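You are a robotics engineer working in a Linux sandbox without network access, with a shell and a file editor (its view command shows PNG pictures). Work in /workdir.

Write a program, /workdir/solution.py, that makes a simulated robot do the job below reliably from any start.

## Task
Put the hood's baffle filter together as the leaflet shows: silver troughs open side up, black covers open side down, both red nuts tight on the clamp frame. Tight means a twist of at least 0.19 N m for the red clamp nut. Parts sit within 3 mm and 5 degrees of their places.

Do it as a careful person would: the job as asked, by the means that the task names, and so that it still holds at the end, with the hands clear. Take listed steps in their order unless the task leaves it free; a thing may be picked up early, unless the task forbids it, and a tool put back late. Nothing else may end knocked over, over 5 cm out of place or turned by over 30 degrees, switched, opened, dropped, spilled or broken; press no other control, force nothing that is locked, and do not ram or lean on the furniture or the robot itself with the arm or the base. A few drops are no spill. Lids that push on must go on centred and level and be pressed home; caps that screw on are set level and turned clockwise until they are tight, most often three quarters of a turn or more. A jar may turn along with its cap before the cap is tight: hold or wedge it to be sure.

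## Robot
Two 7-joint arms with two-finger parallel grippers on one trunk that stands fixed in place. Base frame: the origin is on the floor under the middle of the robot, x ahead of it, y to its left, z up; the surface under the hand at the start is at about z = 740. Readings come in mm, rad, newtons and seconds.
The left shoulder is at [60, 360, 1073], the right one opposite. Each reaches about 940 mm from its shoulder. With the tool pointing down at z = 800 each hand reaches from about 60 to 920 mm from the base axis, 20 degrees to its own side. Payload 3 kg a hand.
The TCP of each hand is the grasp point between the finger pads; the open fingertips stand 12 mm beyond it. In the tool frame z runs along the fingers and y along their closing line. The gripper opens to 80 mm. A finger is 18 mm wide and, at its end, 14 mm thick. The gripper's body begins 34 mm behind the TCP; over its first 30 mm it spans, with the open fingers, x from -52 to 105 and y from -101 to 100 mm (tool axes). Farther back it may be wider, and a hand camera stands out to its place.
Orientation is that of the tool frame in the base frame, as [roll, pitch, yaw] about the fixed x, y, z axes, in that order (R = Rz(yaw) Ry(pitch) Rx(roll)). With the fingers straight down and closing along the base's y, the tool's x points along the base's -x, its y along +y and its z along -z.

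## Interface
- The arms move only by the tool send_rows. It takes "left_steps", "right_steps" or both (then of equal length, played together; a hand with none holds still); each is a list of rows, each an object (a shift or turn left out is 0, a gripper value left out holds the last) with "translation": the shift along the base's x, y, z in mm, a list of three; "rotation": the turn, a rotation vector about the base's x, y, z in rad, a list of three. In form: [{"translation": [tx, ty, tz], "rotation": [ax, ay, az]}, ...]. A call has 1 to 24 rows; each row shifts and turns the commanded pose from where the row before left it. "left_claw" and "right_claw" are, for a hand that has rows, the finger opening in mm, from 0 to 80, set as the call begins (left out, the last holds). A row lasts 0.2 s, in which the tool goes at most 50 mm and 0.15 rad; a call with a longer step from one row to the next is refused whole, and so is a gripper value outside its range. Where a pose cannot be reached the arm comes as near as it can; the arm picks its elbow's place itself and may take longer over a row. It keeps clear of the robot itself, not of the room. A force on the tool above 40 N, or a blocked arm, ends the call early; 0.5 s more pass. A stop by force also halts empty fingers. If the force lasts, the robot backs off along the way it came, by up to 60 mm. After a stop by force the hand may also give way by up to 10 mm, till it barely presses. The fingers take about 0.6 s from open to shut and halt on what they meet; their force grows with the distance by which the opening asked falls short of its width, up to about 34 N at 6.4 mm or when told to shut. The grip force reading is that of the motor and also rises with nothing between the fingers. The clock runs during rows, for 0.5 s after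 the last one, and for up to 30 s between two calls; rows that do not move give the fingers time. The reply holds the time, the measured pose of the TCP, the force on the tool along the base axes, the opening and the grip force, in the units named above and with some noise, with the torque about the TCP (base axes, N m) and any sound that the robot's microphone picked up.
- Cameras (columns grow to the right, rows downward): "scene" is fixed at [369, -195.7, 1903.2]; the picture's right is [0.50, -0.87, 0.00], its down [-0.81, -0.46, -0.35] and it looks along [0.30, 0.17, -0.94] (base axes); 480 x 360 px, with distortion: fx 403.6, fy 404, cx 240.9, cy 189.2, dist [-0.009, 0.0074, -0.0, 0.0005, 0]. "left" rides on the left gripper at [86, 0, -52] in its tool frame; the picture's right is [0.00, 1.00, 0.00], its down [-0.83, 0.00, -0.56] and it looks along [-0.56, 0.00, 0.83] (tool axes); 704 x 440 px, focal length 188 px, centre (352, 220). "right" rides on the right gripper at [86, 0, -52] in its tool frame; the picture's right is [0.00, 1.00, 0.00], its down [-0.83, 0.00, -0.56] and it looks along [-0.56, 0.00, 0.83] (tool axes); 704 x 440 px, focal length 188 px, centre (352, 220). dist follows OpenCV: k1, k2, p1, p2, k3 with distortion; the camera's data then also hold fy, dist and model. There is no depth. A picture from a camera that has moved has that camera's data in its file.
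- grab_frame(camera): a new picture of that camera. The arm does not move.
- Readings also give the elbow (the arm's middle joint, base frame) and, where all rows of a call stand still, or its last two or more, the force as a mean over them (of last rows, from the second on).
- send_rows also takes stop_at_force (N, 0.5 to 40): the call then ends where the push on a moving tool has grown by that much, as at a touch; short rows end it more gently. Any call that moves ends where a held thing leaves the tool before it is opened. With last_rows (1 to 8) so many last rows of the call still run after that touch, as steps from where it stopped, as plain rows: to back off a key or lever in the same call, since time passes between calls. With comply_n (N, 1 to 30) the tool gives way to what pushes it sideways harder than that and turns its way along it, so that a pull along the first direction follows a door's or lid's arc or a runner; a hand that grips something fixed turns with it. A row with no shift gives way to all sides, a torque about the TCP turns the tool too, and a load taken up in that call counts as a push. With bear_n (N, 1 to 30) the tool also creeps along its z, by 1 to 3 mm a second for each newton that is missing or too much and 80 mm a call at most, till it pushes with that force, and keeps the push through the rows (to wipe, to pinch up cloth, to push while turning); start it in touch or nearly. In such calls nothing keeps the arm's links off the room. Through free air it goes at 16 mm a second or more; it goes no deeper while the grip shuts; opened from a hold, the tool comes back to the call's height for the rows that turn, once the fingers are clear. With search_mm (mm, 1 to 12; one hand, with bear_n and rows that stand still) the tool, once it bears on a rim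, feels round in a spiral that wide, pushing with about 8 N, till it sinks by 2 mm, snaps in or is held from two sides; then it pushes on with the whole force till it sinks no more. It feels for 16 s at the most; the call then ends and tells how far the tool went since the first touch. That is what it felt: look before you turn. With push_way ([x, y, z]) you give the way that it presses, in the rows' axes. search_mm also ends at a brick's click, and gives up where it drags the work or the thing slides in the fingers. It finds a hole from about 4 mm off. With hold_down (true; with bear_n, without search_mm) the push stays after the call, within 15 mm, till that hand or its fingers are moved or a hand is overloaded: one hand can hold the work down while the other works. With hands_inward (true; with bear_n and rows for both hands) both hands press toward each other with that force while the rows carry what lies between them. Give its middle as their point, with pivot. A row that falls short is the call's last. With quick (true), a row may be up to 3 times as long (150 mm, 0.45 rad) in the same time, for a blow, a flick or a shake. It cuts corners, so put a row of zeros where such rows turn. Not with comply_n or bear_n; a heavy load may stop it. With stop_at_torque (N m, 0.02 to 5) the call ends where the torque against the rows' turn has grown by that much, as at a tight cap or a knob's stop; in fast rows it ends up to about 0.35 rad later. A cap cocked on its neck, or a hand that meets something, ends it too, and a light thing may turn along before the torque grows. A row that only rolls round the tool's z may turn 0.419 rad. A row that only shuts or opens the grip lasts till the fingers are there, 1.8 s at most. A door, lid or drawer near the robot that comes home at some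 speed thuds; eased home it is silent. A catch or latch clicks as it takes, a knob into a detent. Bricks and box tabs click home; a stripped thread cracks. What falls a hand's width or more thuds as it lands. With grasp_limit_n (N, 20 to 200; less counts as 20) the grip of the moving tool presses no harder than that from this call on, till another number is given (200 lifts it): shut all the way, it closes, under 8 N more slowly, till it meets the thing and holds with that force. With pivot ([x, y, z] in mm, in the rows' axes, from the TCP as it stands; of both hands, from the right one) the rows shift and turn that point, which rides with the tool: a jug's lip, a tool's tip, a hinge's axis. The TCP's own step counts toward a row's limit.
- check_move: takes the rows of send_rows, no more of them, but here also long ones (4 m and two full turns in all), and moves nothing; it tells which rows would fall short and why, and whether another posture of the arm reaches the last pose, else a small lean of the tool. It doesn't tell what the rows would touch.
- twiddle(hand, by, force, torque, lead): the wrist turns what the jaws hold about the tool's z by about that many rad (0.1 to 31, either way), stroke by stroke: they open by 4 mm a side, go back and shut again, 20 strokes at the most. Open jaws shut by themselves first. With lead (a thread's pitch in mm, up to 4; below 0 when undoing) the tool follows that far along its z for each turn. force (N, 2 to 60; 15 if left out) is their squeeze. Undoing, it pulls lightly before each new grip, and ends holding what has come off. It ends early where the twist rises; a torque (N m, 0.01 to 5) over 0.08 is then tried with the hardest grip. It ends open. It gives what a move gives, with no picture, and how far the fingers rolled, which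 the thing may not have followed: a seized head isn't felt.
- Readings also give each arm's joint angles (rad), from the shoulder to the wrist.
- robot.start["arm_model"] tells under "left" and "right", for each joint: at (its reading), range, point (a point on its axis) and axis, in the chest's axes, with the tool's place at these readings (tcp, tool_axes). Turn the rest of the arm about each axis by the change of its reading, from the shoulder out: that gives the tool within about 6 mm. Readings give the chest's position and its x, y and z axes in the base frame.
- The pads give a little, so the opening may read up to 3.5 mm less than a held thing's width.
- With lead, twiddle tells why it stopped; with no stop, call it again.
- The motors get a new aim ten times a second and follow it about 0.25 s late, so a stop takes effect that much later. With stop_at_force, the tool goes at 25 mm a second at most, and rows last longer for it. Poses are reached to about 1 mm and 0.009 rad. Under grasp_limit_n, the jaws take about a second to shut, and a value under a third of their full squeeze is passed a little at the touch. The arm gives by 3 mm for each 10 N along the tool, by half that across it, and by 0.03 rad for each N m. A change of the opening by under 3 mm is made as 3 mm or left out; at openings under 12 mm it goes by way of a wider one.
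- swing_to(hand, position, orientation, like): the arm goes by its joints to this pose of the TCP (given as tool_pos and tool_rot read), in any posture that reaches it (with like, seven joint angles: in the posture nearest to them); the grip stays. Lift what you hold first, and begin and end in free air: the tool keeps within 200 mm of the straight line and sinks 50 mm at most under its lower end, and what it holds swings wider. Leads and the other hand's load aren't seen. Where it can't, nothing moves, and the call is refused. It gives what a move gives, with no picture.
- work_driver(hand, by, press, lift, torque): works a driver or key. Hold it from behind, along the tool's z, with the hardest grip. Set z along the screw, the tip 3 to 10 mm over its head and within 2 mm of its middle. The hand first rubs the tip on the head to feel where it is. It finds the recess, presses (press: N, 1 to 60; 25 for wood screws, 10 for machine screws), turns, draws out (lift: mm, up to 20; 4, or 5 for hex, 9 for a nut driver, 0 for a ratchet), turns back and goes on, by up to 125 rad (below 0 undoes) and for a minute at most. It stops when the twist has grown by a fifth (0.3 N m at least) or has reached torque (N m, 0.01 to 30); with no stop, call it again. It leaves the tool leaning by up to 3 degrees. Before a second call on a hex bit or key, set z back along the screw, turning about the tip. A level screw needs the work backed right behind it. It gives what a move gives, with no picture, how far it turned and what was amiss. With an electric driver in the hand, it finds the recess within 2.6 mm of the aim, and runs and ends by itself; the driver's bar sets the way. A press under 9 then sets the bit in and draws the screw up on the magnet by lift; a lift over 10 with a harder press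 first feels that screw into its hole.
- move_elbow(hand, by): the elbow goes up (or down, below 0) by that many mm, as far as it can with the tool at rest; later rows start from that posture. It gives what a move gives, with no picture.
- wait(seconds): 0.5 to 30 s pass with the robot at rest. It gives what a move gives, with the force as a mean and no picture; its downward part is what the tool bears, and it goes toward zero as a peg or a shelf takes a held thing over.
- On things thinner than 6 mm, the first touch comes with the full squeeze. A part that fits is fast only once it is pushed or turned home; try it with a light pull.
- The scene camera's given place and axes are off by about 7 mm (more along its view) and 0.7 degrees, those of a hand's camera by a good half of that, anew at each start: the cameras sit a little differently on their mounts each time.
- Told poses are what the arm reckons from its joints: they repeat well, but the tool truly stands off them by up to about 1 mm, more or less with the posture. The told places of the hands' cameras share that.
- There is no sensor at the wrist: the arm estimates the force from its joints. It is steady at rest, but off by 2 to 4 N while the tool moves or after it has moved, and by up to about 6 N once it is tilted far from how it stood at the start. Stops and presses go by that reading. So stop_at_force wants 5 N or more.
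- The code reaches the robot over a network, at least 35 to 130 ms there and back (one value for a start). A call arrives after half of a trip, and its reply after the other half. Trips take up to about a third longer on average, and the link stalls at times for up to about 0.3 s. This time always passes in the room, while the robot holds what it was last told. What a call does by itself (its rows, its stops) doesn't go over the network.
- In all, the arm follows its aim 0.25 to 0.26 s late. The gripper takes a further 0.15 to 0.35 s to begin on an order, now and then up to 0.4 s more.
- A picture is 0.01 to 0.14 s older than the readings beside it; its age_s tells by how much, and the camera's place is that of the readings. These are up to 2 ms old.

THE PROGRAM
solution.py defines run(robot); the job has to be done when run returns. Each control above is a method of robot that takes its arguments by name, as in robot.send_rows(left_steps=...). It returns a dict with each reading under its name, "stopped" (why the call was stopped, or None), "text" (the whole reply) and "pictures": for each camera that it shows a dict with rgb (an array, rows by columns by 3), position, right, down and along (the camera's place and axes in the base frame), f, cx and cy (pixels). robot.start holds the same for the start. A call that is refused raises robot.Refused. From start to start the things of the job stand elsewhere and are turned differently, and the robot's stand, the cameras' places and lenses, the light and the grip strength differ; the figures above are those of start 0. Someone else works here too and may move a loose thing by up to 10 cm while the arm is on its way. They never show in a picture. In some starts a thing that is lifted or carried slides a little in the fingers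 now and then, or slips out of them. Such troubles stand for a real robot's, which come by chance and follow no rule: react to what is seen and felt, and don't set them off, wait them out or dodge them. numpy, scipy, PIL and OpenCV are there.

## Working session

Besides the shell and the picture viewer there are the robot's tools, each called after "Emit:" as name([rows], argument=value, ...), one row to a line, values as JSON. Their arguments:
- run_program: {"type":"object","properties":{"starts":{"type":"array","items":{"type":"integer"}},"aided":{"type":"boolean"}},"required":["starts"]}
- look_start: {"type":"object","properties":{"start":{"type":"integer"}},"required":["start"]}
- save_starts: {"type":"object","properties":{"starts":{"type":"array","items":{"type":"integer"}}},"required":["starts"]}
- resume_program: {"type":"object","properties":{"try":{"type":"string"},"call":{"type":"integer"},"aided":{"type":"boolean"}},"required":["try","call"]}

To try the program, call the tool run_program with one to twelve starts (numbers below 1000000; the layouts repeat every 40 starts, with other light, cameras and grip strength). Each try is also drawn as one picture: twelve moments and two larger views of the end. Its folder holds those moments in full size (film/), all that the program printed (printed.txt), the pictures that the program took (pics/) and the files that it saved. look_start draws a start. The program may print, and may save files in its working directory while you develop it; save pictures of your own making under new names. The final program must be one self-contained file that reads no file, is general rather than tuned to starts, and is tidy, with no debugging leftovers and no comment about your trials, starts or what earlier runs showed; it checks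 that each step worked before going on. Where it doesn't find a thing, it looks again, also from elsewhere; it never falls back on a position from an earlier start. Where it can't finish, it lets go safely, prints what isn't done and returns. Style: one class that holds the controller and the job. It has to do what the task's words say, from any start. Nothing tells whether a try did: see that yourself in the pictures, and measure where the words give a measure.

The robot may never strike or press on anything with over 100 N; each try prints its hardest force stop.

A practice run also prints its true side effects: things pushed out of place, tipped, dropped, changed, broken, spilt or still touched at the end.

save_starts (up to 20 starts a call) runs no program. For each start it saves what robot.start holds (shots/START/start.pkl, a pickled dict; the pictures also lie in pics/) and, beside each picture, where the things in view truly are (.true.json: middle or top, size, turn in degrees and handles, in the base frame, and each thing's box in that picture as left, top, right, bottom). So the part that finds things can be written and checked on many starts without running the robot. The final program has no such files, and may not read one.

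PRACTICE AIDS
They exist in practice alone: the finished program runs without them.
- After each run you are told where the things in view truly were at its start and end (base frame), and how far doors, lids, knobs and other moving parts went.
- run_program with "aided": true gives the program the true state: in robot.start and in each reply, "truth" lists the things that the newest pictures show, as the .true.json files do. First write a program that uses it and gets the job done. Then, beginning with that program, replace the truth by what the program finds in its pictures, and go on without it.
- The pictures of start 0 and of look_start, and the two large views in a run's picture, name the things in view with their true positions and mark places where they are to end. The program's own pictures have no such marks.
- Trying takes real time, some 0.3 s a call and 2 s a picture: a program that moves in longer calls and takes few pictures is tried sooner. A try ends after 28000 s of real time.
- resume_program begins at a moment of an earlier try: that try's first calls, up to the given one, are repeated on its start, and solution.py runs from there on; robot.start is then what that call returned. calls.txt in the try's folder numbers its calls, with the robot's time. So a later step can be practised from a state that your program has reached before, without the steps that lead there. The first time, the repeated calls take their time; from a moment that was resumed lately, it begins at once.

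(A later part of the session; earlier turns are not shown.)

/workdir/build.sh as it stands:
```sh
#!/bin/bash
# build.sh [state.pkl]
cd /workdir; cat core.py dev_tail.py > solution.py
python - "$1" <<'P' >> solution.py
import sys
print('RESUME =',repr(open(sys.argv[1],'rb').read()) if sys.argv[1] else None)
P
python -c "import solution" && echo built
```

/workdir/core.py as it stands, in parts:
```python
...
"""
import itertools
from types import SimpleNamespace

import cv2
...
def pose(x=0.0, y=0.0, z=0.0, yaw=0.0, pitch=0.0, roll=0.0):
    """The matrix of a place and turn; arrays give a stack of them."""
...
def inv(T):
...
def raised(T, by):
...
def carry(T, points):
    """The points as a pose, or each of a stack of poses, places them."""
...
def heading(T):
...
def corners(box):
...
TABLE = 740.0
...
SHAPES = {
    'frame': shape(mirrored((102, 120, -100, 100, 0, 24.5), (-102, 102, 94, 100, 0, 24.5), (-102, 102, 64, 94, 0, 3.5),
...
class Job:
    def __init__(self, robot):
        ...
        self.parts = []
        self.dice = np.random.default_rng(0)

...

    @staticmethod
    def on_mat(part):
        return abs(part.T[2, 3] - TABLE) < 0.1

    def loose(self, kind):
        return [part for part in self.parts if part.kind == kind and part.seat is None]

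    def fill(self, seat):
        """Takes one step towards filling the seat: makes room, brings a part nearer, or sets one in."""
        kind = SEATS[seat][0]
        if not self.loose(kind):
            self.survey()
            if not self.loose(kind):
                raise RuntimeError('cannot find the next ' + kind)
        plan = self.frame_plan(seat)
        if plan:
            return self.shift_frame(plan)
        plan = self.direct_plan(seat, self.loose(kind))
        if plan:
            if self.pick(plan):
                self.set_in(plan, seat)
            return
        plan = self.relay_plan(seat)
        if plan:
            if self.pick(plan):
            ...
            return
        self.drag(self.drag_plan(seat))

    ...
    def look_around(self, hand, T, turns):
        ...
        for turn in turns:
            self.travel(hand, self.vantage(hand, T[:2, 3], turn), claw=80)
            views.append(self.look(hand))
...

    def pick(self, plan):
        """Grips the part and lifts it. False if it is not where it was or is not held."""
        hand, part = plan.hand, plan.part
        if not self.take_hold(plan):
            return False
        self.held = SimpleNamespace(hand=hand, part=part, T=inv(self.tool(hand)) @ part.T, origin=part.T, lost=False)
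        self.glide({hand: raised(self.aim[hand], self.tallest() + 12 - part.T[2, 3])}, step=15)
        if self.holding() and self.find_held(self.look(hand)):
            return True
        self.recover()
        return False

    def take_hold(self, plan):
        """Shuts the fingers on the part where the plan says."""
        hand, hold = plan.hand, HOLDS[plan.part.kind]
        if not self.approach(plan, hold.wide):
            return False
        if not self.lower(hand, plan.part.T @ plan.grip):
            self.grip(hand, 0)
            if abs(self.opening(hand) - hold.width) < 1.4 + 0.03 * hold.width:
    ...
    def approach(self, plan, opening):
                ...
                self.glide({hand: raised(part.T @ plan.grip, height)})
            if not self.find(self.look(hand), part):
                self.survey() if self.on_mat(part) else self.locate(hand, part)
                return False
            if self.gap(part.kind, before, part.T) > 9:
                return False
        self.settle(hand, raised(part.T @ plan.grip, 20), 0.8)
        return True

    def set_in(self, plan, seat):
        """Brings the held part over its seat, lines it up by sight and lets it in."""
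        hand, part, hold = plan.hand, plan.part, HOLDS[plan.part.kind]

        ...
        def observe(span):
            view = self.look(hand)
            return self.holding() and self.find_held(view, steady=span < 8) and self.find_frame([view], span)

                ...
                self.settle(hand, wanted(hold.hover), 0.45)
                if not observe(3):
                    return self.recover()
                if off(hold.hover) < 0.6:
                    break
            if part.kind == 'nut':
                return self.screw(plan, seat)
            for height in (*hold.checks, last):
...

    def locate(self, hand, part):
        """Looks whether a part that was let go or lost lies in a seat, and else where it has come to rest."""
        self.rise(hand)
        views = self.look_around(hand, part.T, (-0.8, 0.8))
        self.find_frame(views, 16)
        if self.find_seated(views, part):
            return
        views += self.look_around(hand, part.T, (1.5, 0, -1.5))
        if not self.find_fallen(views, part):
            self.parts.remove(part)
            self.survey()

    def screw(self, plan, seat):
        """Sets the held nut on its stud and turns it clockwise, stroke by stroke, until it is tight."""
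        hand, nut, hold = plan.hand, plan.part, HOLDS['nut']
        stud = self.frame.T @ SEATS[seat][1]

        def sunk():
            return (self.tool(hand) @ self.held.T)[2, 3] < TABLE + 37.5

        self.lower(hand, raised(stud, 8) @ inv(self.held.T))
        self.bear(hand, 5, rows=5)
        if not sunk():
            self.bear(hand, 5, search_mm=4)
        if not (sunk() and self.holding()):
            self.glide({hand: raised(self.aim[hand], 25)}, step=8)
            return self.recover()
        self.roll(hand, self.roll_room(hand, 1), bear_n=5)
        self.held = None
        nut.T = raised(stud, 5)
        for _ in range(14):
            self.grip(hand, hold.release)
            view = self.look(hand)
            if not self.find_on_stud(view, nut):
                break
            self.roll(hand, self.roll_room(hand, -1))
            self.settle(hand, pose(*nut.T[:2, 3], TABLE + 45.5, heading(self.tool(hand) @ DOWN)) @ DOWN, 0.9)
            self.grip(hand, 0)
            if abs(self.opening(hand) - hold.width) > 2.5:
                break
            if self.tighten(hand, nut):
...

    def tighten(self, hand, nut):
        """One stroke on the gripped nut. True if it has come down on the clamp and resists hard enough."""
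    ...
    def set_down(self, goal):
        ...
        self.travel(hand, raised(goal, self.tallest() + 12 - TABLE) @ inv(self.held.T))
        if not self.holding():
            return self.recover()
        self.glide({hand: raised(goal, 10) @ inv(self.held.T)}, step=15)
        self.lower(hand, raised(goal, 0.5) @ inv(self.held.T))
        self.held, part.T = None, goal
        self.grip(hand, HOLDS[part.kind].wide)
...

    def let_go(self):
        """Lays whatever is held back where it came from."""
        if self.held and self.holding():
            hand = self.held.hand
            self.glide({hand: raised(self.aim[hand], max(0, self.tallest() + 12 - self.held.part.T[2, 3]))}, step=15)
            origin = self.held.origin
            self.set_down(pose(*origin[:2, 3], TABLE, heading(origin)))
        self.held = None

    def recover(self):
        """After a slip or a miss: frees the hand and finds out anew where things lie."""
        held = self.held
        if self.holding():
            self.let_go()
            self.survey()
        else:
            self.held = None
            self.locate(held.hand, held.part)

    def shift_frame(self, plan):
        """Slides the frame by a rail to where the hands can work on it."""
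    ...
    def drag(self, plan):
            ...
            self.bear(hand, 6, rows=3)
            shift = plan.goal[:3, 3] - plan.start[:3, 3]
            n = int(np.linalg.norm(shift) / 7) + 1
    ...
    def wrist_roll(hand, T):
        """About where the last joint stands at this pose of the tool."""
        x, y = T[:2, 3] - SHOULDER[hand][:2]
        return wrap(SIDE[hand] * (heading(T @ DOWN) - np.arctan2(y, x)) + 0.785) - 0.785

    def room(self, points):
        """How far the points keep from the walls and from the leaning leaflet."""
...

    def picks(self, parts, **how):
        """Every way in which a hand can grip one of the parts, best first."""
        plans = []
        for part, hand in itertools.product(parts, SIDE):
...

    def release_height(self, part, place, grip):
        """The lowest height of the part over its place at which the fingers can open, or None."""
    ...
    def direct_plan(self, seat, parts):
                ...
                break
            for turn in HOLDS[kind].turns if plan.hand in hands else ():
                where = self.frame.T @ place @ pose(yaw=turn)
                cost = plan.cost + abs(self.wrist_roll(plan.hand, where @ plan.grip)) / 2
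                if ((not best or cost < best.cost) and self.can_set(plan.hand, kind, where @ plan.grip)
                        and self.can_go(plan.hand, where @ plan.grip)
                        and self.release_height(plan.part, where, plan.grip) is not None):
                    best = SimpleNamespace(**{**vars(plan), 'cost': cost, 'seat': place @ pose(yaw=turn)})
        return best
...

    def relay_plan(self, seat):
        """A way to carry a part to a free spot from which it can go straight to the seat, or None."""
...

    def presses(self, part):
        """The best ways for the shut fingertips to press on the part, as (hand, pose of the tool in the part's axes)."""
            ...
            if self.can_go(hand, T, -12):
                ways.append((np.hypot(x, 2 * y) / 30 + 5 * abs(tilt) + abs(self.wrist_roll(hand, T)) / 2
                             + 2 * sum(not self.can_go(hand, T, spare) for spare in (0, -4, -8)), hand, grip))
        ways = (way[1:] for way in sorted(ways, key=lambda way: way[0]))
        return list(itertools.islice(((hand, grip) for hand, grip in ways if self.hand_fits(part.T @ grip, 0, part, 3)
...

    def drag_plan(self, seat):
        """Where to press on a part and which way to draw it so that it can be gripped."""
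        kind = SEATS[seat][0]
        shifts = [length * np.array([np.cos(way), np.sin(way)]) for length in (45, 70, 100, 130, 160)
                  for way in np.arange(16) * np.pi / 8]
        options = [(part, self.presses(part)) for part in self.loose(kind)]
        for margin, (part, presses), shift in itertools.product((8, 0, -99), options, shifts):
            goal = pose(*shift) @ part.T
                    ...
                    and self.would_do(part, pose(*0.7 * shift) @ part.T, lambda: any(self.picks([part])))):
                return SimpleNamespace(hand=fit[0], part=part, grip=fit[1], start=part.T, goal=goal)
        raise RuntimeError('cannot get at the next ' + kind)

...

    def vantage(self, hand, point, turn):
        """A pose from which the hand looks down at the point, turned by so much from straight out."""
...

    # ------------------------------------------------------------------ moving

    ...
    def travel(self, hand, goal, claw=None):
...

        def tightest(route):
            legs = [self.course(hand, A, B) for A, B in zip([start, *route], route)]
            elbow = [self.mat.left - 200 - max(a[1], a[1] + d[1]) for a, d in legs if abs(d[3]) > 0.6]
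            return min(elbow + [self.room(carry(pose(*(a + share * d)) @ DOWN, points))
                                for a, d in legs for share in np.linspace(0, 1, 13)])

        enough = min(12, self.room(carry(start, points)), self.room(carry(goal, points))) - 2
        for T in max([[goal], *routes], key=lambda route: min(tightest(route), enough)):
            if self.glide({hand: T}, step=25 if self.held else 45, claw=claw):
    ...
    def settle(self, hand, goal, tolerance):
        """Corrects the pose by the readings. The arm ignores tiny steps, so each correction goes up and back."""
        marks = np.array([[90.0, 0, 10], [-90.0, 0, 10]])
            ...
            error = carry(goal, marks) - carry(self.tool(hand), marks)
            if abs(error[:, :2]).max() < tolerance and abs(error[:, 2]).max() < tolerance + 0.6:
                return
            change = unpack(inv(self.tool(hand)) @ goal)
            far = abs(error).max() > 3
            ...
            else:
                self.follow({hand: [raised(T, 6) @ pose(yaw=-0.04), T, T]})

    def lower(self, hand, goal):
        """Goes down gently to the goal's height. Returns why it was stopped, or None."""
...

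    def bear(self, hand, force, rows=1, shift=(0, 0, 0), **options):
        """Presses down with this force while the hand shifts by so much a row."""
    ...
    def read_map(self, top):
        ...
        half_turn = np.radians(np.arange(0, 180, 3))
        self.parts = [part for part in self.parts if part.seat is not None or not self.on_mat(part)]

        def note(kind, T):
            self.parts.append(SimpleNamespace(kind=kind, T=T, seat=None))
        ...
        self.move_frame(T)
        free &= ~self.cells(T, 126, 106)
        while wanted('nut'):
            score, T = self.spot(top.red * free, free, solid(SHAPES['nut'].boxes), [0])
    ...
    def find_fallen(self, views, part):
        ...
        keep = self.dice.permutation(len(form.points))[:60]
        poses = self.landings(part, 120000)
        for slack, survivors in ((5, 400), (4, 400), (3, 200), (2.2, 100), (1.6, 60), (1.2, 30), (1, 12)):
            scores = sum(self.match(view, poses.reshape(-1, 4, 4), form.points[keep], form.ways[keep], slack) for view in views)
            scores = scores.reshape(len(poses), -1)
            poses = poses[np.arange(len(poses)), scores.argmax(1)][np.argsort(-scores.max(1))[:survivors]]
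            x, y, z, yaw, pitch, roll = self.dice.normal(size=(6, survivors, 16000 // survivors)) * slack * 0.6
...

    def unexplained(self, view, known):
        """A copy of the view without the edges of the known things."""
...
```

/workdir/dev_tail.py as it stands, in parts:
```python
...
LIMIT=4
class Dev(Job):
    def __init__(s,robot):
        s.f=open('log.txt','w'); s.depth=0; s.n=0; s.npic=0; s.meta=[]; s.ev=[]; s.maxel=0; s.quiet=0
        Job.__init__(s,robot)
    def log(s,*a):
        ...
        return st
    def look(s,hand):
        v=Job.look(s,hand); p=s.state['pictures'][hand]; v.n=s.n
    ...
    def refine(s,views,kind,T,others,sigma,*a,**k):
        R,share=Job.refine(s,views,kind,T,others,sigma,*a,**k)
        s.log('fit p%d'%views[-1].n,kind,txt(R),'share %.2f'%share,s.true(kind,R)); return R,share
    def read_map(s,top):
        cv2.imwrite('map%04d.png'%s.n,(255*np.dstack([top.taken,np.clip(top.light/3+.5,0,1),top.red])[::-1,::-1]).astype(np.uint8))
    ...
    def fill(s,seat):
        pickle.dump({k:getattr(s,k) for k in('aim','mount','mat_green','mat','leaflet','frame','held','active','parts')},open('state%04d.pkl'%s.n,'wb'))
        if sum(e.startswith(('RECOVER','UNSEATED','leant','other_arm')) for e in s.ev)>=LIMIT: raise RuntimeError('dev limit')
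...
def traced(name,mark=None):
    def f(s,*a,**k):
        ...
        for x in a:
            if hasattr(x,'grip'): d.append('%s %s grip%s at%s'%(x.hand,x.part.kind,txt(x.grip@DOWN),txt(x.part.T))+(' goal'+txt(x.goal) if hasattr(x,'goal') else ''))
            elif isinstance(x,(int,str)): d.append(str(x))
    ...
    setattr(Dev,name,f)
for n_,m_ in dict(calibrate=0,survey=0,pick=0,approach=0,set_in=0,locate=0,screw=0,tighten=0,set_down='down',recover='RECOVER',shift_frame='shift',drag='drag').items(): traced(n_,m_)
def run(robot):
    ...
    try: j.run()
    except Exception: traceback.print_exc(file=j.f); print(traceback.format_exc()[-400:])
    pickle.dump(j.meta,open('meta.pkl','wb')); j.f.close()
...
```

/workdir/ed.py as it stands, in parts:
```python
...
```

```bash
cd /workdir && python - <<'E'
from ed import Ed
e=Ed('core.py')
e.rep("import itertools\n","import itertools\nfrom collections import Counter\n")
e.rep("        self.dice = np","        self.tried = Counter()\n        self.dice = np")
e.rep("""        plan = self.frame_plan(seat)
        if plan:
            return self.shift_frame(plan)
""","""        plan = self.frame_plan(seat)
        if plan:
            return self.shift_frame(plan)
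        for part in self.loose(kind):
            if self.stud_under(part):
                return self.drive(part)
""")
e.cut("    def pick(self, plan):","    def take_hold(",'''    def pick(self, plan):
        """Grips the part and lifts it. False if it is not where it was or is not held."""
        hand, part = plan.hand, plan.part
        if not self.take_hold(plan):
            return False
        self.held = SimpleNamespace(hand=hand, part=part, T=inv(self.tool(hand) @ plan.skew) @ part.T, origin=part.T, lost=False)
        self.lift()
        if self.holding() and self.find_held(self.look(hand), first=True):
            return True
        self.recover()
        return False

    def lift(self):
        """Raises the held part straight up to where it clears all others."""
        hand, part = self.held.hand, self.held.part
        lowest = carry(part.T, corners(SHAPES[part.kind].hull[0]))[:, 2].min()
        self.glide({hand: raised(self.aim[hand], max(0, self.tallest() + 12 - lowest))}, step=15)

''')
e.rep("""        hand, hold = plan.hand, HOLDS[plan.part.kind]
        if not self.approach(plan, hold.wide):""","""        hand, hold = plan.hand, HOLDS[plan.part.kind]
        if not self.approach(plan, hold.wide):""")
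e.rep("""            if not self.find(self.look(hand), part):
                self.survey() if self.on_mat(part) else self.locate(hand, part)
                return False
            if self.gap(part.kind, before, part.T) > 9:
                return False
        self.settle(hand, raised(part.T @ plan.grip, 20), 0.8)
        return True
""","""            if not self.find(self.look(hand), part):
                if self.on_mat(part):
                    self.survey()
                else:
                    self.locate(hand, part)
                return False
            if self.gap(part.kind, before, part.T) > 9:
                return False
        self.tried[self.key(plan.hand, plan.grip)] += 1
        return self.settle(hand, raised(part.T @ plan.grip, 20), 0.8)
""")
e.rep("""            return self.holding() and self.find_held(view, steady=span < 8) and self.find_frame([view], span)""",
"""            return self.holding() and self.find_held(view) and self.find_frame([view], span)""")
e.rep("""                if not observe(3):
                    return self.recover()
                if self.gap(part.kind, gripped""","""                if not self.holding():
                    return self.recover()
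                self.find_held(self.look(hand))
                if self.gap(part.kind, gripped""")
e.rep("return self.screw(plan, seat)","return self.start_nut(seat)")
e.cut("    def locate(self, hand, part):","    def tighten(",'''    def locate(self, hand, part):
        """Looks whether a part that was let go or lost lies in a seat, and else where it has come to rest."""
        views = self.look_around(hand, part.T, (-0.8, 0.8))
        self.find_frame(views, 16)
        if self.find_seated(views, part, 0.5):
            return
        views += self.look_around(hand, part.T, (1.5, 0, -1.5))
        if self.find_fallen(views, part):
            self.find_seated(views, part, 0.3)
            return
        count = len(self.parts)
        self.parts = [other for other in self.parts if other is not part]
        self.survey()
        if len(self.parts) < count:
            part.T = self.frame.T @ pose(*self.dice.uniform(-70, 70, 2), 25) @ inv(pose(*part.T[:3, 3])) @ part.T
            self.parts.append(part)

    def start_nut(self, seat):
        """Sets the held nut on its stud, gives it the first turn and goes on to drive it."""
        hand, nut = self.held.hand, self.held.part

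        def sunk():
            return nut.T[2, 3] < TABLE + 37.5

        self.lower(hand, raised(self.frame.T @ SEATS[seat][1], 8) @ inv(self.held.T))
        if self.holding():
            self.bear(hand, 5, rows=5)
        if self.holding() and not sunk():
            self.bear(hand, 5, search_mm=4)
        if not (self.holding() and sunk()):
            return self.recover()
        self.roll(hand, self.roll_room(hand, 1), bear_n=5)
        self.held = None
        nut.T = raised(self.frame.T @ SEATS[seat][1], 5)
        self.drive(nut, hand)

    def stud_under(self, part):
        """The open seat on whose stud this nut sits, or None."""
        for seat, (kind, place, _) in enumerate(SEATS):
            T = inv(self.frame.T @ place) @ part.T
            if kind == part.kind == 'nut' and not self.seated(seat) and np.hypot(*T[:2, 3]) < 6 and -3 < T[2, 3] < 11 and T[2, 2] > 0.98:
                return seat
        return None

    def drive(self, nut, hand=None):
        """Turns a nut on its stud clockwise, stroke by stroke, until it is tight. The hand, if given, is at the nut."""
        seat, hold = self.stud_under(nut), HOLDS['nut']
        if not hand:
            hand = min(self.seat_hands(seat, self.frame.T), key=lambda hand: hand != self.active)
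            self.use(hand)
            self.travel(hand, self.over(hand, nut.T, LOOK_HEIGHT), claw=hold.release)
            self.glide({hand: self.over(hand, nut.T, TABLE + 70)})
        for _ in range(14):
            self.grip(hand, hold.release)
            if not self.find_on_stud(self.look(hand), nut):
                break
            self.roll(hand, self.roll_room(hand, -1))
            self.settle(hand, pose(*nut.T[:2, 3], TABLE + 45.5, heading(self.tool(hand) @ DOWN)) @ DOWN, 0.9)
            self.grip(hand, 0)
            if abs(self.opening(hand) - hold.width) > 2.5:
                break
            if self.tighten(hand, nut):
                nut.seat = seat
                break
        self.grip(hand, hold.wide)
        self.rise(hand)
        if nut.seat is None:
            self.locate(hand, nut)

''')
e.cut("    def let_go(self):","    def shift_frame(",'''    def let_go(self):
        """Lays whatever is held on a free spot of the mat, or else back where it came from."""
        held = self.held
        if held and self.holding():
            self.lift()
            spots = self.spots(held.part, held.hand, inv(held.T), 30)
            self.set_down(next(spots, held.origin))
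        self.held = None

    def recover(self):
        """After a slip or a miss: frees the hand and finds out anew where things lie."""
        held = self.held
        if self.holding():
            self.let_go()
            self.survey()
        else:
            self.held = None
            self.locate(held.hand, held.part)

''')
e.rep("""        self.glide({hand: raised(goal, 10) @ inv(self.held.T)}, step=15)
        self.lower(hand, raised(goal, 0.5) @ inv(self.held.T))
""","""        self.glide({hand: raised(goal, 10) @ inv(self.held.T)}, step=15)
        self.lower(hand, raised(goal, 0.5) @ inv(self.held.T))
""")
e.cut("    def picks(self, parts, **how):","    def release_height(",'''    def key(self, hand, grip):
        return self.next_seat(), hand, grip.round(1).tobytes()

    def picks(self, parts, **how):
        """Every way in which a hand can grip one of the parts, best first. A part off the mat comes before all others.

        The hand may lean less than a part that lies askew; the jaws then square the part by the skew.
        """
        plans = []
        for part, hand in itertools.product(parts, SIDE):
            fallen = not self.on_mat(part)
            for (cost, turn, grip), share in itertools.product(self.grips(part.kind, **how), (0, 0.5, 1) if fallen else (0,)):
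                lean = np.arcsin((part.T @ grip)[2, 1])
                skew = pose(roll=-share * lean)
                T = part.T @ grip @ inv(skew)
                if abs(share * lean) < 0.5 and self.can_go(hand, T, reach=STRETCHED):
                    cost += (abs(self.wrist_roll(hand, T)) / 2 + (hand != self.active) + 3 * (not self.can_go(hand, T)) - 20 * fallen
                             + np.linalg.norm(T[:2, 3] - self.frame.T[:2, 3]) / 300 + 15 * abs(share * lean) + self.tried[self.key(hand, grip)])
                    plans.append(SimpleNamespace(hand=hand, part=part, turn=turn, grip=inv(part.T) @ T, skew=skew, cost=cost,
                                                 margin=0 if fallen else 2.5))
        for plan in sorted(plans, key=lambda plan: plan.cost):
            if self.hand_fits(plan.part.T @ plan.grip, HOLDS[plan.part.kind].wide, plan.part, plan.margin):
                yield plan

''')
e.rep("""            for turn in HOLDS[kind].turns if plan.hand in hands else ():
                where = self.frame.T @ place @ pose(yaw=turn)
                cost = plan.cost + abs(self.wrist_roll(plan.hand, where @ plan.grip)) / 2
                if ((not best or cost < best.cost) and self.can_set(plan.hand, kind, where @ plan.grip)
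                        and self.can_go(plan.hand, where @ plan.grip)
                        and self.release_height(plan.part, where, plan.grip) is not None):
""","""            grip = plan.grip @ plan.skew
            for turn in HOLDS[kind].turns if plan.hand in hands else ():
                where = self.frame.T @ place @ pose(yaw=turn)
                cost = plan.cost + abs(self.wrist_roll(plan.hand, where @ grip)) / 2
                if ((not best or cost < best.cost) and self.can_set(plan.hand, kind, where @ grip)
                        and self.can_go(plan.hand, where @ grip) and self.release_height(plan.part, where, grip) is not None):
""")
e.cut("    def relay_plan(self, seat):","    def presses(",'''    def spots(self, part, hand, grip, spare):
        """Free places on the mat at which the hand can lay the part down with this grip, nearest first."""
        turns = np.radians((0,) if part.kind == 'nut' else (0, 45, -45, 90, -90))
        places = itertools.product(range(400, 760, 40), range(-320, 321, 40), turns)
        for x, y, turn in sorted(places, key=lambda place: np.linalg.norm(place[:2] - part.T[:2, 3]) + 40 * abs(place[2])):
            T = pose(x, y, TABLE, heading(part.T) + turn)
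            if self.can_go(hand, T @ grip, spare) and self.lies_well(part, T, 28):
                yield T

    def relay_plan(self, seat, parts):
        """A way to carry one of the parts to a free spot from which it can go straight to the seat, or None."""
        hands, tried = self.seat_hands(seat, self.frame.T), set()
        for plan in self.picks(parts):
            part = plan.part
            if (id(part), plan.hand, plan.turn) not in tried:
                tried.add((id(part), plan.hand, plan.turn))
                for plan.goal in self.spots(part, plan.hand, plan.grip @ plan.skew, 10):
                    if (any(self.can_go(hand, self.over(hand, plan.goal, TABLE + 20), 35) for hand in hands)
                            and self.would_do(part, plan.goal, lambda: self.direct_plan(seat, [part]))):
                        return plan
        return None

''')
e.rep("""        plan = self.direct_plan(seat, self.loose(kind))
""","""        parts = [part for part in self.loose(kind) if not self.on_mat(part)][:1] or self.loose(kind)
        plan = self.direct_plan(seat, parts)
""")
e.rep("self.relay_plan(seat)\n","self.relay_plan(seat, parts)\n")
e.rep("self.drag(self.drag_plan(seat))","self.drag(self.drag_plan(parts))")
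e.rep("""    def drag_plan(self, seat):
        \"\"\"Where to press on a part and which way to draw it so that it can be gripped.\"\"\"
        kind = SEATS[seat][0]
""","""    def drag_plan(self, parts):
        \"\"\"Where to press on one of the parts and which way to draw it so that it can be gripped.\"\"\"
""")
e.rep("for part in self.loose(kind)]\n        for margin","for part in parts]\n        for margin")
e.rep("'cannot get at the next ' + kind","'cannot get at the next ' + parts[0].kind")
e.rep(" - 20 * fallen\n","\n")
e.rep(" best first. A part off the mat comes before all others.\n"," best first.\n")
e.cut("    def vantage(self, hand, point, turn):","    # ------------------------------------------------------------------ moving",'''    @staticmethod
    def over(hand, T, height, turn=0.0):
        """The pose of the hand pointing down over a place, turned by so much from straight out."""
        x, y = T[:2, 3] - SHOULDER[hand][:2]
        return pose(*T[:2, 3], height, np.arctan2(y, x) + turn) @ DOWN

    def vantage(self, hand, T, turn):
        """A pose from which the hand looks down at a place, as near to it as the hand can turn freely."""
        way = np.array([560, 60 * SIDE[hand]]) - T[:2, 3]
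        for share in np.linspace(0, 1, 26):
            near = pose(*share * way) @ T
            if all(self.can_go(hand, self.over(hand, near, LOOK_HEIGHT, angle), 10) for angle in (-1.5, -0.75, 0, 0.75, 1.5)):
                break
        return self.over(hand, near, LOOK_HEIGHT, turn)

''')
e.rep("self.vantage(hand, T[:2, 3], turn)","self.vantage(hand, T, turn)")
e.rep("""            x, y = T[:2, 3] - SHOULDER[hand][:2]
            return T[2, 2] < -0.999 and all(self.can_go(hand, pose(*T[:3, 3], np.arctan2(y, x) + SIDE[hand] * roll) @ DOWN, spare)
                                            for roll in np.linspace(-2.9, 1.5, 9))
""","""            return T[2, 2] < -0.999 and all(self.can_go(hand, self.over(hand, T, T[2, 3], SIDE[hand] * roll), spare)
                                            for roll in np.linspace(-2.9, 1.5, 9))
""")
e.rep("""        def tightest(route):
            legs = [self.course(hand, A, B) for A, B in zip([start, *route], route)]
            elbow = [self.mat.left - 200 - max(a[1], a[1] + d[1]) for a, d in legs if abs(d[3]) > 0.6]
            return min(elbow + [self.room(carry(pose(*(a + share * d)) @ DOWN, points))
                                for a, d in legs for share in np.linspace(0, 1, 13)])

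        enough = min(12, self.room(carry(start, points)), self.room(carry(goal, points))) - 2
""","""        def room(T):
            return min(self.room(carry(T, points)), STRETCHED + 4 - np.linalg.norm(self.wrist(hand, T)))

        def tightest(route):
            legs = [self.course(hand, A, B) for A, B in zip([start, *route], route)]
            elbow = [self.mat.left - 200 - max(a[1], a[1] + d[1]) for a, d in legs if abs(d[3]) > 0.6]
            return min(elbow + [room(pose(*(a + share * d)) @ DOWN) for a, d in legs for share in np.linspace(0, 1, 13)])

        enough = min(12, room(start), room(goal)) - 2
""")
e.rep('''        """Corrects the pose by the readings. The arm ignores tiny steps, so each correction goes up and back."""''',
'''        """Corrects the pose by the readings. False if it stays far off.

        The arm ignores tiny steps, so each correction goes up and back.
        """''')
e.rep("""abs(error[:, 2]).max() < tolerance + 0.6:
                return
""","""abs(error[:, 2]).max() < tolerance + 0.6:
                break
""")
e.rep("""                self.follow({hand: [raised(T, 6) @ pose(yaw=-0.04), T, T]})
""","""                self.follow({hand: [raised(T, 6) @ pose(yaw=-0.04), T, T]})
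        return abs(carry(goal, marks) - carry(self.tool(hand), marks)).max() < 2.5
""")
e.rep("""        self.parts = [part for part in self.parts if part.seat is not None or not self.on_mat(part)]
""","""        self.parts = [part for part in self.parts if part.seat is not None or not self.on_mat(part)]
        fallen = [self.cells(part.T, *SHAPES[part.kind].size[:2] + 4) for part in self.parts if part.seat is None]
""")
e.rep("""        free &= ~self.cells(T, 126, 106)
""","""        free &= ~np.any([self.cells(T, 126, 106), *fallen], axis=0)
""")
# nut search
e.rep("""        poses = self.landings(part, 120000)
""","""        poses = self.landings(part, 120000)
        if part.kind == 'nut':
            middles = carry(poses, np.array([[0, 0, 10.0]]))[..., 0, :]
            poses[..., :3, 3] += self.reddest(views, part) - middles + self.dice.normal(size=middles.shape) * 2
""")
e.rep("""    def unexplained(self""",'''    def reddest(self, views, nut):
        """The point near the nut's last place that looks red in all views, apart from the other nut."""
        steps = np.arange(-150, 151, 3.0)
        points = np.stack(np.meshgrid(steps + nut.T[0, 3], steps + nut.T[1, 3], TABLE + np.arange(4, 50, 3)), -1).reshape(len(steps), -1, 3)
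        red = [self.read(cv2.GaussianBlur(np.clip(view.red / 0.3 - 0.7, 0, 1), (0, 0), 5), self.project(view, points)[0]) for view in views]
        score = np.sort(red, axis=0)[:-1].mean(0) * (carry(inv(self.leaflet), points)[..., 0] < -96)
        for kind, T in self.others(nut):
            score *= (kind != 'nut') | (np.linalg.norm(points - T[:3, 3], axis=-1) > 24)
        return points.reshape(-1, 3)[score.argmax()]

    def unexplained(self''')
e.save()

e=Ed('dev_tail.py')
e.rep("screw=0,","start_nut=0,drive=0,")
e.rep("LIMIT=4","LIMIT=LIMIT_")
e.rep("""    def look(s,hand):""","""    def glide(s,goals,step=45,claw=None,**o):
        h=s.held
        if h and not h.lost and s.holding():
            if not hasattr(h,'drop'):
                s.rng=getattr(s,'rng',None) or np.random.default_rng(int(s.state['clock']*1000)%99991)
                h.drop=s.rng.choice([1,1,1,1,2,3]) if s.rng.random()<DROP.get(h.part.kind,0) and s.drops<MAXDROP else -1
            if h.drop==0:
                s.drops+=1; s.ev.append('inject#%d'%s.n); s.log('INJECT')
                a,d=s.course(h.hand,s.aim[h.hand],goals[h.hand]); f=s.rng.uniform(.3,1)
                Job.glide(s,{h.hand:pose(*(a+f*d))@DOWN},step)
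                h.part.T=s.tool(h.hand)@h.T; h.lost=True
                Job.follow(s,{h.hand:[s.aim[h.hand]]*2},HOLDS[h.part.kind].wide+8); Job.follow(s,{h.hand:[raised(s.aim[h.hand],20)]*3})
                Job.follow(s,{h.hand:[s.aim[h.hand]]},0); return 'slip'
            h.drop-=1
        return Job.glide(s,goals,step,claw,**o)
    def look(s,hand):""")
e.rep("s.quiet=0\n","s.quiet=0; s.drops=0\n")
e.rep("""    def read_map(s,top):""","""    def find_fallen(s,views,part):
        s.quiet=1; ok=Job.find_fallen(s,views,part); s.quiet=0
        s.log('FALLEN p%d'%views[-1].n,part.kind,ok,txt(part.T),s.true(part.kind,part.T)); return ok
    def find_held(s,view,first=False):
        s.quiet=1; H=s.held.T; ok=Job.find_held(s,view,first); s.quiet=0; p=s.held.part
        s.log('fit p%d held'%view.n,p.kind,txt(p.T),'share %.2f'%s.share,'ch %.1f'%s.gap(p.kind,H,s.held.T),s.true(p.kind,p.T)); return ok
    def read_map(s,top):""")
e.rep("        s.log('fit p%d'%views[-1].n,kind","        s.share=share; s.log('fit p%d'%views[-1].n,kind")
e.rep("except Exception: traceback.print_exc(file=j.f); print(traceback.format_exc()[-400:])","except Exception: print(traceback.format_exc()[-500:])")
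e.rep("'held','active','parts')","'held','active','parts','tried')")
e.save()
open('build.sh','w').write('''#!/bin/bash
# build.sh [state.pkl]   env: DROP (dict), MAXDROP, LIMIT
cd /workdir; (cat core.py; echo "LIMIT_=${LIMIT:-6}"; echo "DROP=${DROP:-dict()}"; echo "MAXDROP=${MAXDROP:-6}"; cat dev_tail.py) > solution.py
python - "$1" <<'P' >> solution.py
import sys
print('RESUME =',repr(open(sys.argv[1],'rb').read()) if sys.argv[1] else None)
P
python -c "import solution" && echo built
''')
E
cat plantest.py
```

```text
from core import *
import core,sys,time,pickle
from tr import truth
from off import txt
from vt import L
K={'filter frame':'frame','silver trough':'trough','black cover':'cover','clamp frame':'clamp','red clamp nut':'nut'}
def job(s):
    d=L(f'shots/{s}/start.pkl'); j=Job(SimpleNamespace(start=d,Refused=ValueError))
    for t in truth(s):
        if t['name'] not in K: continue
        k=K[t['name']]; b=SimpleNamespace(kind=k,T=pose(*t['centre'][:2],740,np.radians(t['yaw']+90*(k in('trough','cover')))),seat=None)
        if k=='frame': j.frame=b; b.T=b.T@pose(yaw=np.pi*(b.T[0,0]>0))
        else: j.parts.append(b)
    R=pickle.load(open('rooms.pkl','rb')); j.mat,j.leaflet=R[s]; j.mat.near=min(j.mat.near,265)
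    for t in truth(s):
        if 'leaflet' in t['name']: j.leaflet=pose(*t['centre'][:2],740,np.radians(t['yaw']+90))
    if s==36: j.leaflet=pose(1005,75,740)
    return j
def sim(j,log):
    for _ in range(16):
        seat=j.next_seat()
        if seat is None: break
        kind=SEATS[seat][0]
        p=j.frame_plan(seat)
        if p:
            log.append('FRAME%s(%d,%d,ap%d)'%(p.hand[0],*(p.goal-j.frame.T)[:2,3],j.hulls_apart(j.frame,p.goal))); j.move_frame(p.goal); j.active=p.hand; continue
        p=j.direct_plan(seat,j.loose(kind))
        if p:
            tl=np.degrees(np.arccos(min(1,-p.grip[2,2]))); h=j.release_height(p.part,j.frame.T@p.seat,p.grip)
            log.append(kind[:2]+p.hand[0].upper()+('%d'%abs(p.grip[0,3]) if abs(p.grip[0,3])>15 else '')+('t%d'%round(tl) if tl>1 else '')+('^' if h-p.seat[2,3]>4 else '')); p.part.T=j.frame.T@p.seat; p.part.seat=seat; j.active=p.hand; continue
        p=j.relay_plan(seat)
        if p: log.append('RELAY%st%d'%(p.hand[0],round(np.degrees(np.arccos(min(1,-p.grip[2,2])))))); p.part.T=p.goal; j.active=p.hand; continue
        p=j.drag_plan(seat); log.append('DRAG%s(%d,%d,t%d,o%d,ap%d)'%(p.hand[0],*(p.goal-p.start)[:2,3],round(np.degrees(np.arccos(min(1,-p.grip[2,2])))),np.hypot(*p.grip[:2,3]),j.hulls_apart(p.part,p.goal))); p.part.T=pose(*0.8*(p.goal-p.start)[:2,3])@p.start; j.active=p.hand
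    return log
if __name__=='__main__':
  for s in map(int,sys.argv[1:]):
    t=time.time()
    log=[]
    try: print(s,' '.join(sim(job(s),log)),'%.0fs'%(time.time()-t),flush=True)
    except RuntimeError as e: print(s,' '.join(log),'FAIL',e,flush=True)
```

```bash
cd /workdir && python - <<'E'
from ed import Ed
e=Ed('core.py')
e.rep("""    def key(self, hand, grip):
        return self.next_seat(), hand, grip.round(1).tobytes()

""","")
e.rep("self.tried[self.key(plan.hand, plan.grip)] += 1","self.tried[plan.key] += 1")
e.cut("                if abs(share * lean) < 0.5 and self.can_go","        for plan in sorted(plans","""                if abs(share * lean) < 0.5 and self.can_go(hand, T, reach=STRETCHED):
                    key = self.next_seat(), hand, grip.tobytes()
                    cost += (abs(self.wrist_roll(hand, T)) / 2 + (hand != self.active) + 3 * (not self.can_go(hand, T))
                             + np.linalg.norm(T[:2, 3] - self.frame.T[:2, 3]) / 300 + 15 * abs(share * lean) + self.tried[key])
                    plans.append(SimpleNamespace(hand=hand, part=part, turn=turn, grip=inv(part.T) @ T, skew=skew, key=key,
                                                 cost=cost, margin=0 if fallen else 2.5))
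""")
e.rep("""                ways.append((np.hypot(x, 2 * y) / 30 + 5 * abs(tilt) + abs(self.wrist_roll(hand, T)) / 2
""","""                ways.append((np.hypot(x, 2 * y) / 30 + 5 * abs(tilt) + abs(self.wrist_roll(hand, T)) / 2
                             + self.tried[self.next_seat(), hand, grip.tobytes()]
""")
e.rep("""                return SimpleNamespace(hand=fit[0], part=part, grip=fit[1], start=part.T, goal=goal)
""","""                hand, grip = fit
                return SimpleNamespace(hand=hand, part=part, grip=grip, shift=shift, key=(self.next_seat(), hand, grip.tobytes()))
""")
e.cut("            shift = plan.goal[:3, 3] - plan.start","            self.rise(hand)\n\n    # ---","""            n = int(np.linalg.norm(plan.shift) / 7) + 1
            self.bear(hand, 6, rows=n, shift=plan.shift / n)
            plan.part.T = pose(*plan.shift) @ plan.part.T
""")
e.rep("shift=(0, 0, 0), **options","shift=(0, 0), **options")
e.save()
e=Ed('plantest.py')
e.rep("j.relay_plan(seat)","j.relay_plan(seat,j.loose(kind))")
e.rep("p=j.drag_plan(seat);","p=j.drag_plan(j.loose(kind)); p.start=p.part.T; p.goal=pose(*p.shift)@p.start;")
e.save()
e=Ed('dev_tail.py')
e.rep("if hasattr(x,'goal') else ''))","if hasattr(x,'goal') else '')+(' shift%s'%x.shift.round() if hasattr(x,'shift') else ''))")
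e.save()
E
bash pt.sh | cut -c1-170; DROP="dict(trough=.45,cover=.45,clamp=.5,nut=.5)" LIMIT=12 ./build.sh
```

```text
0 trL trL trL trL40^ coL coL27 DRAGl(-41,-17,t0,o0,ap99) coL^ clR RELAYrt0 nuL nuR 2s
1 trL trL trL DRAGl(17,41,t0,o0,ap34) trL40t8^ coL coR DRAGl(-26,-64,t0,o12,ap99) coL^ clR nuR nuR 2s
2 trL trL trL DRAGl(-41,17,t25,o3,ap51) trL^ coL coL DRAGl(0,-100,t8,o38,ap99) coL^ clR nuR nuR 2s
3 FRAMEl(-60,0,ap38) trL trL trL DRAGl(-17,41,t15,o62,ap85) trL40t16^ coL coL coL^ RELAYrt0 clL nuL nuR 3s
4 trL trL trL DRAGl(-92,38,t35,o0,ap27) trL^ coL coL DRAGl(0,-70,t0,o12,ap99) coL^ RELAYrt0 clL nuL RELAYrt8 nuL 4s
5 trL trL trL RELAYlt16 trL^ coL coR DRAGl(-31,-31,t0,o0,ap99) coL^ clR nuR nuR 3s
6 trL trL trL trL40^ coL coL DRAGl(-64,26,t15,o78,ap99) coL^ clR nuR nuR 2s
7 trR trR25 trL DRAGl(0,45,t15,o66,ap80) trL40t16^ coL coL coR^ clR nuR nuR 2s
8 FRAMEr(-60,0,ap51) trL trL trL DRAGl(41,17,t0,o7,ap85) RELAYlt0 trL^ coL coL DRAGl(-41,-17,t0,o0,ap99) coLt20^ clR RELAYrt0 nuL nuR 4s
9 trR trR24 trL DRAGl(17,41,t8,o1,ap18) trL25^ coL coL coL^ clR nuR RELAYrt0 nuL 2s
10 trL trL trL trL^ coL coR coL41^ clR RELAYrt0 nuL nuR 2s
11 trL trL trL RELAYlt0 trL^ coL coR DRAGl(-31,-31,t0,o0,ap99) coL^ clR nuR nuR 4s
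12 trR trL trL DRAGl(31,31,t15,o62,ap78) DRAGl(0,45,t15,o62,ap71) trL40t16^ coL coL DRAGl(-31,-31,t0,o0,ap99) coLt30^ clR nuR RELAYrt0 nuL 2s
13 trL trL trL RELAYlt0 trL^ coL coL28t8 DRAGl(-41,-17,t0,o0,ap99) coL^ clR RELAYrt0 nuL nuR 3s
14 trL trL trL DRAGl(0,45,t15,o5,ap99) trLt30^ coL coL coL28^ clR nuR RELAYrt8 nuR 2s
15 FRAMEr(-60,0,ap12) trL trL trL trLt30^ coL coL DRAGl(-31,-31,t0,o12,ap99) coL42^ RELAYrt0 clL nuL nuR 2s
16 trL trL trL DRAGl(-17,41,t8,o0,ap9) trL^ coL coL DRAGl(-17,-41,t0,o0,ap99) coL28^ RELAYrt0 clL nuL nuR 3s
17 trR trR trL trL^ coL coL coR^ clR nuR RELAYrt0 nuL 3s
18 trL trL trL trL25t16^ coL coL coL^ clR RELAYrt0 nuL nuR 1s
19 trR trL trL DRAGl(-17,41,t8,o7,ap30) trL^ coL coL coR^ clR nuR nuR 3s
20 trL trL trL trL40t16^ coL coR DRAGl(-31,-31,t0,o0,ap99) coLt20^ clR nuR RELAYrt10 nuL 2s
21 trL trL trL DRAGl(-70,-70,t35,o35,ap9) RELAYlt0 trL^ coL coL DRAGl(-17,-41,t0,o0,ap99) coL^ RELAYrt0 clL nuL nuR 4s
22 trL trL trL trL40t16^ coL coL DRAGl(-49,-49,t0,o0,ap99) coL^ clR nuL nuR 2s
23 FRAMEl(-75,-30,ap12) trR trR trL DRAGl(-31,31,t25,o3,ap37) RELAYlt8 trL^ coL coR DRAGl(-41,-17,t0,o0,ap99) RELAYlt20 coL^ clR nuR nuR 4s
24 trL trL trL DRAGl(-26,64,t15,o65,ap96) trL24t16^ coL coL DRAGl(-41,-17,t0,o0,ap99) coLt30^ clR nuL nuR 2s
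25 trL trL trL40 trL25t8^ coL coL coR^ clR nuR nuR 1s
26 trL trL trL trL40^ coL coL coL^ clRt8 nuR nuR 1s
27 trL trL trL trL25^ coL coL coL^ clR nuL nuR 3s
28 trL trL trL trL40^ coL coL coL^ clR nuR nuR 2s
29 trL trL trL trL^ coL coL coL^ RELAYrt0 clL RELAYrt0 nuL nuR 3s
30 FRAMEr(-15,0,ap38) trL trL trL DRAGl(-41,17,t15,o5,ap17) trLt10^ coL coL DRAGl(-49,-120,t15,o76,ap99) coL^ clR nuL nuR 3s
31 trL trL trL DRAGl(-70,0,t35,o35,ap84) RELAYlt0 trL^ coL coL coR^ clR22 RELAYrt0 nuL nuR 4s
32 trL trL trL trL39t16^ coL coL coL41t16^ clR nuR nuR 1s
33 FRAMEl(-45,0,ap29) trR trR trL trL40t16^ coL coL coR^ clR nuR nuR 1s
34 trL trL trL trL^ coL coL DRAGl(-41,-17,t0,o0,ap99) coL41^ clR nuR nuR 2s
35 FRAMEr(-45,0,ap61) trL trL trL DRAGl(-41,17,t0,o7,ap31) trL^ coL coR DRAGl(-26,-64,t0,o12,ap99) coL^ clL nuL nuR 3s
36 trR trL DRAGl(-41,17,t8,o7,ap12) trL DRAGl(-64,26,t35,o0,ap10) trL^ coL coL coR^ clR nuR RELAYrt0 nuL 4s
37 trL trL trL DRAGl(-41,17,t0,o0,ap9) trL^ coL coR DRAGl(-31,-31,t0,o0,ap99) coLt20^ clR nuR nuR 3s
38 FRAMEr(-45,0,ap26) trL trL trL DRAGl(17,41,t8,o1,ap9) DRAGl(17,41,t15,o2,ap15) DRAGl(-91,-91,t15,o5,ap15) trL^ coL coL coL^ clLt16 nuL nuR 4s
39 trL trL trL DRAGl(0,45,t15,o65,ap33) trL40t16^ coL coL coL^ RELAYrt0 clL nuL nuR 2s
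built
```

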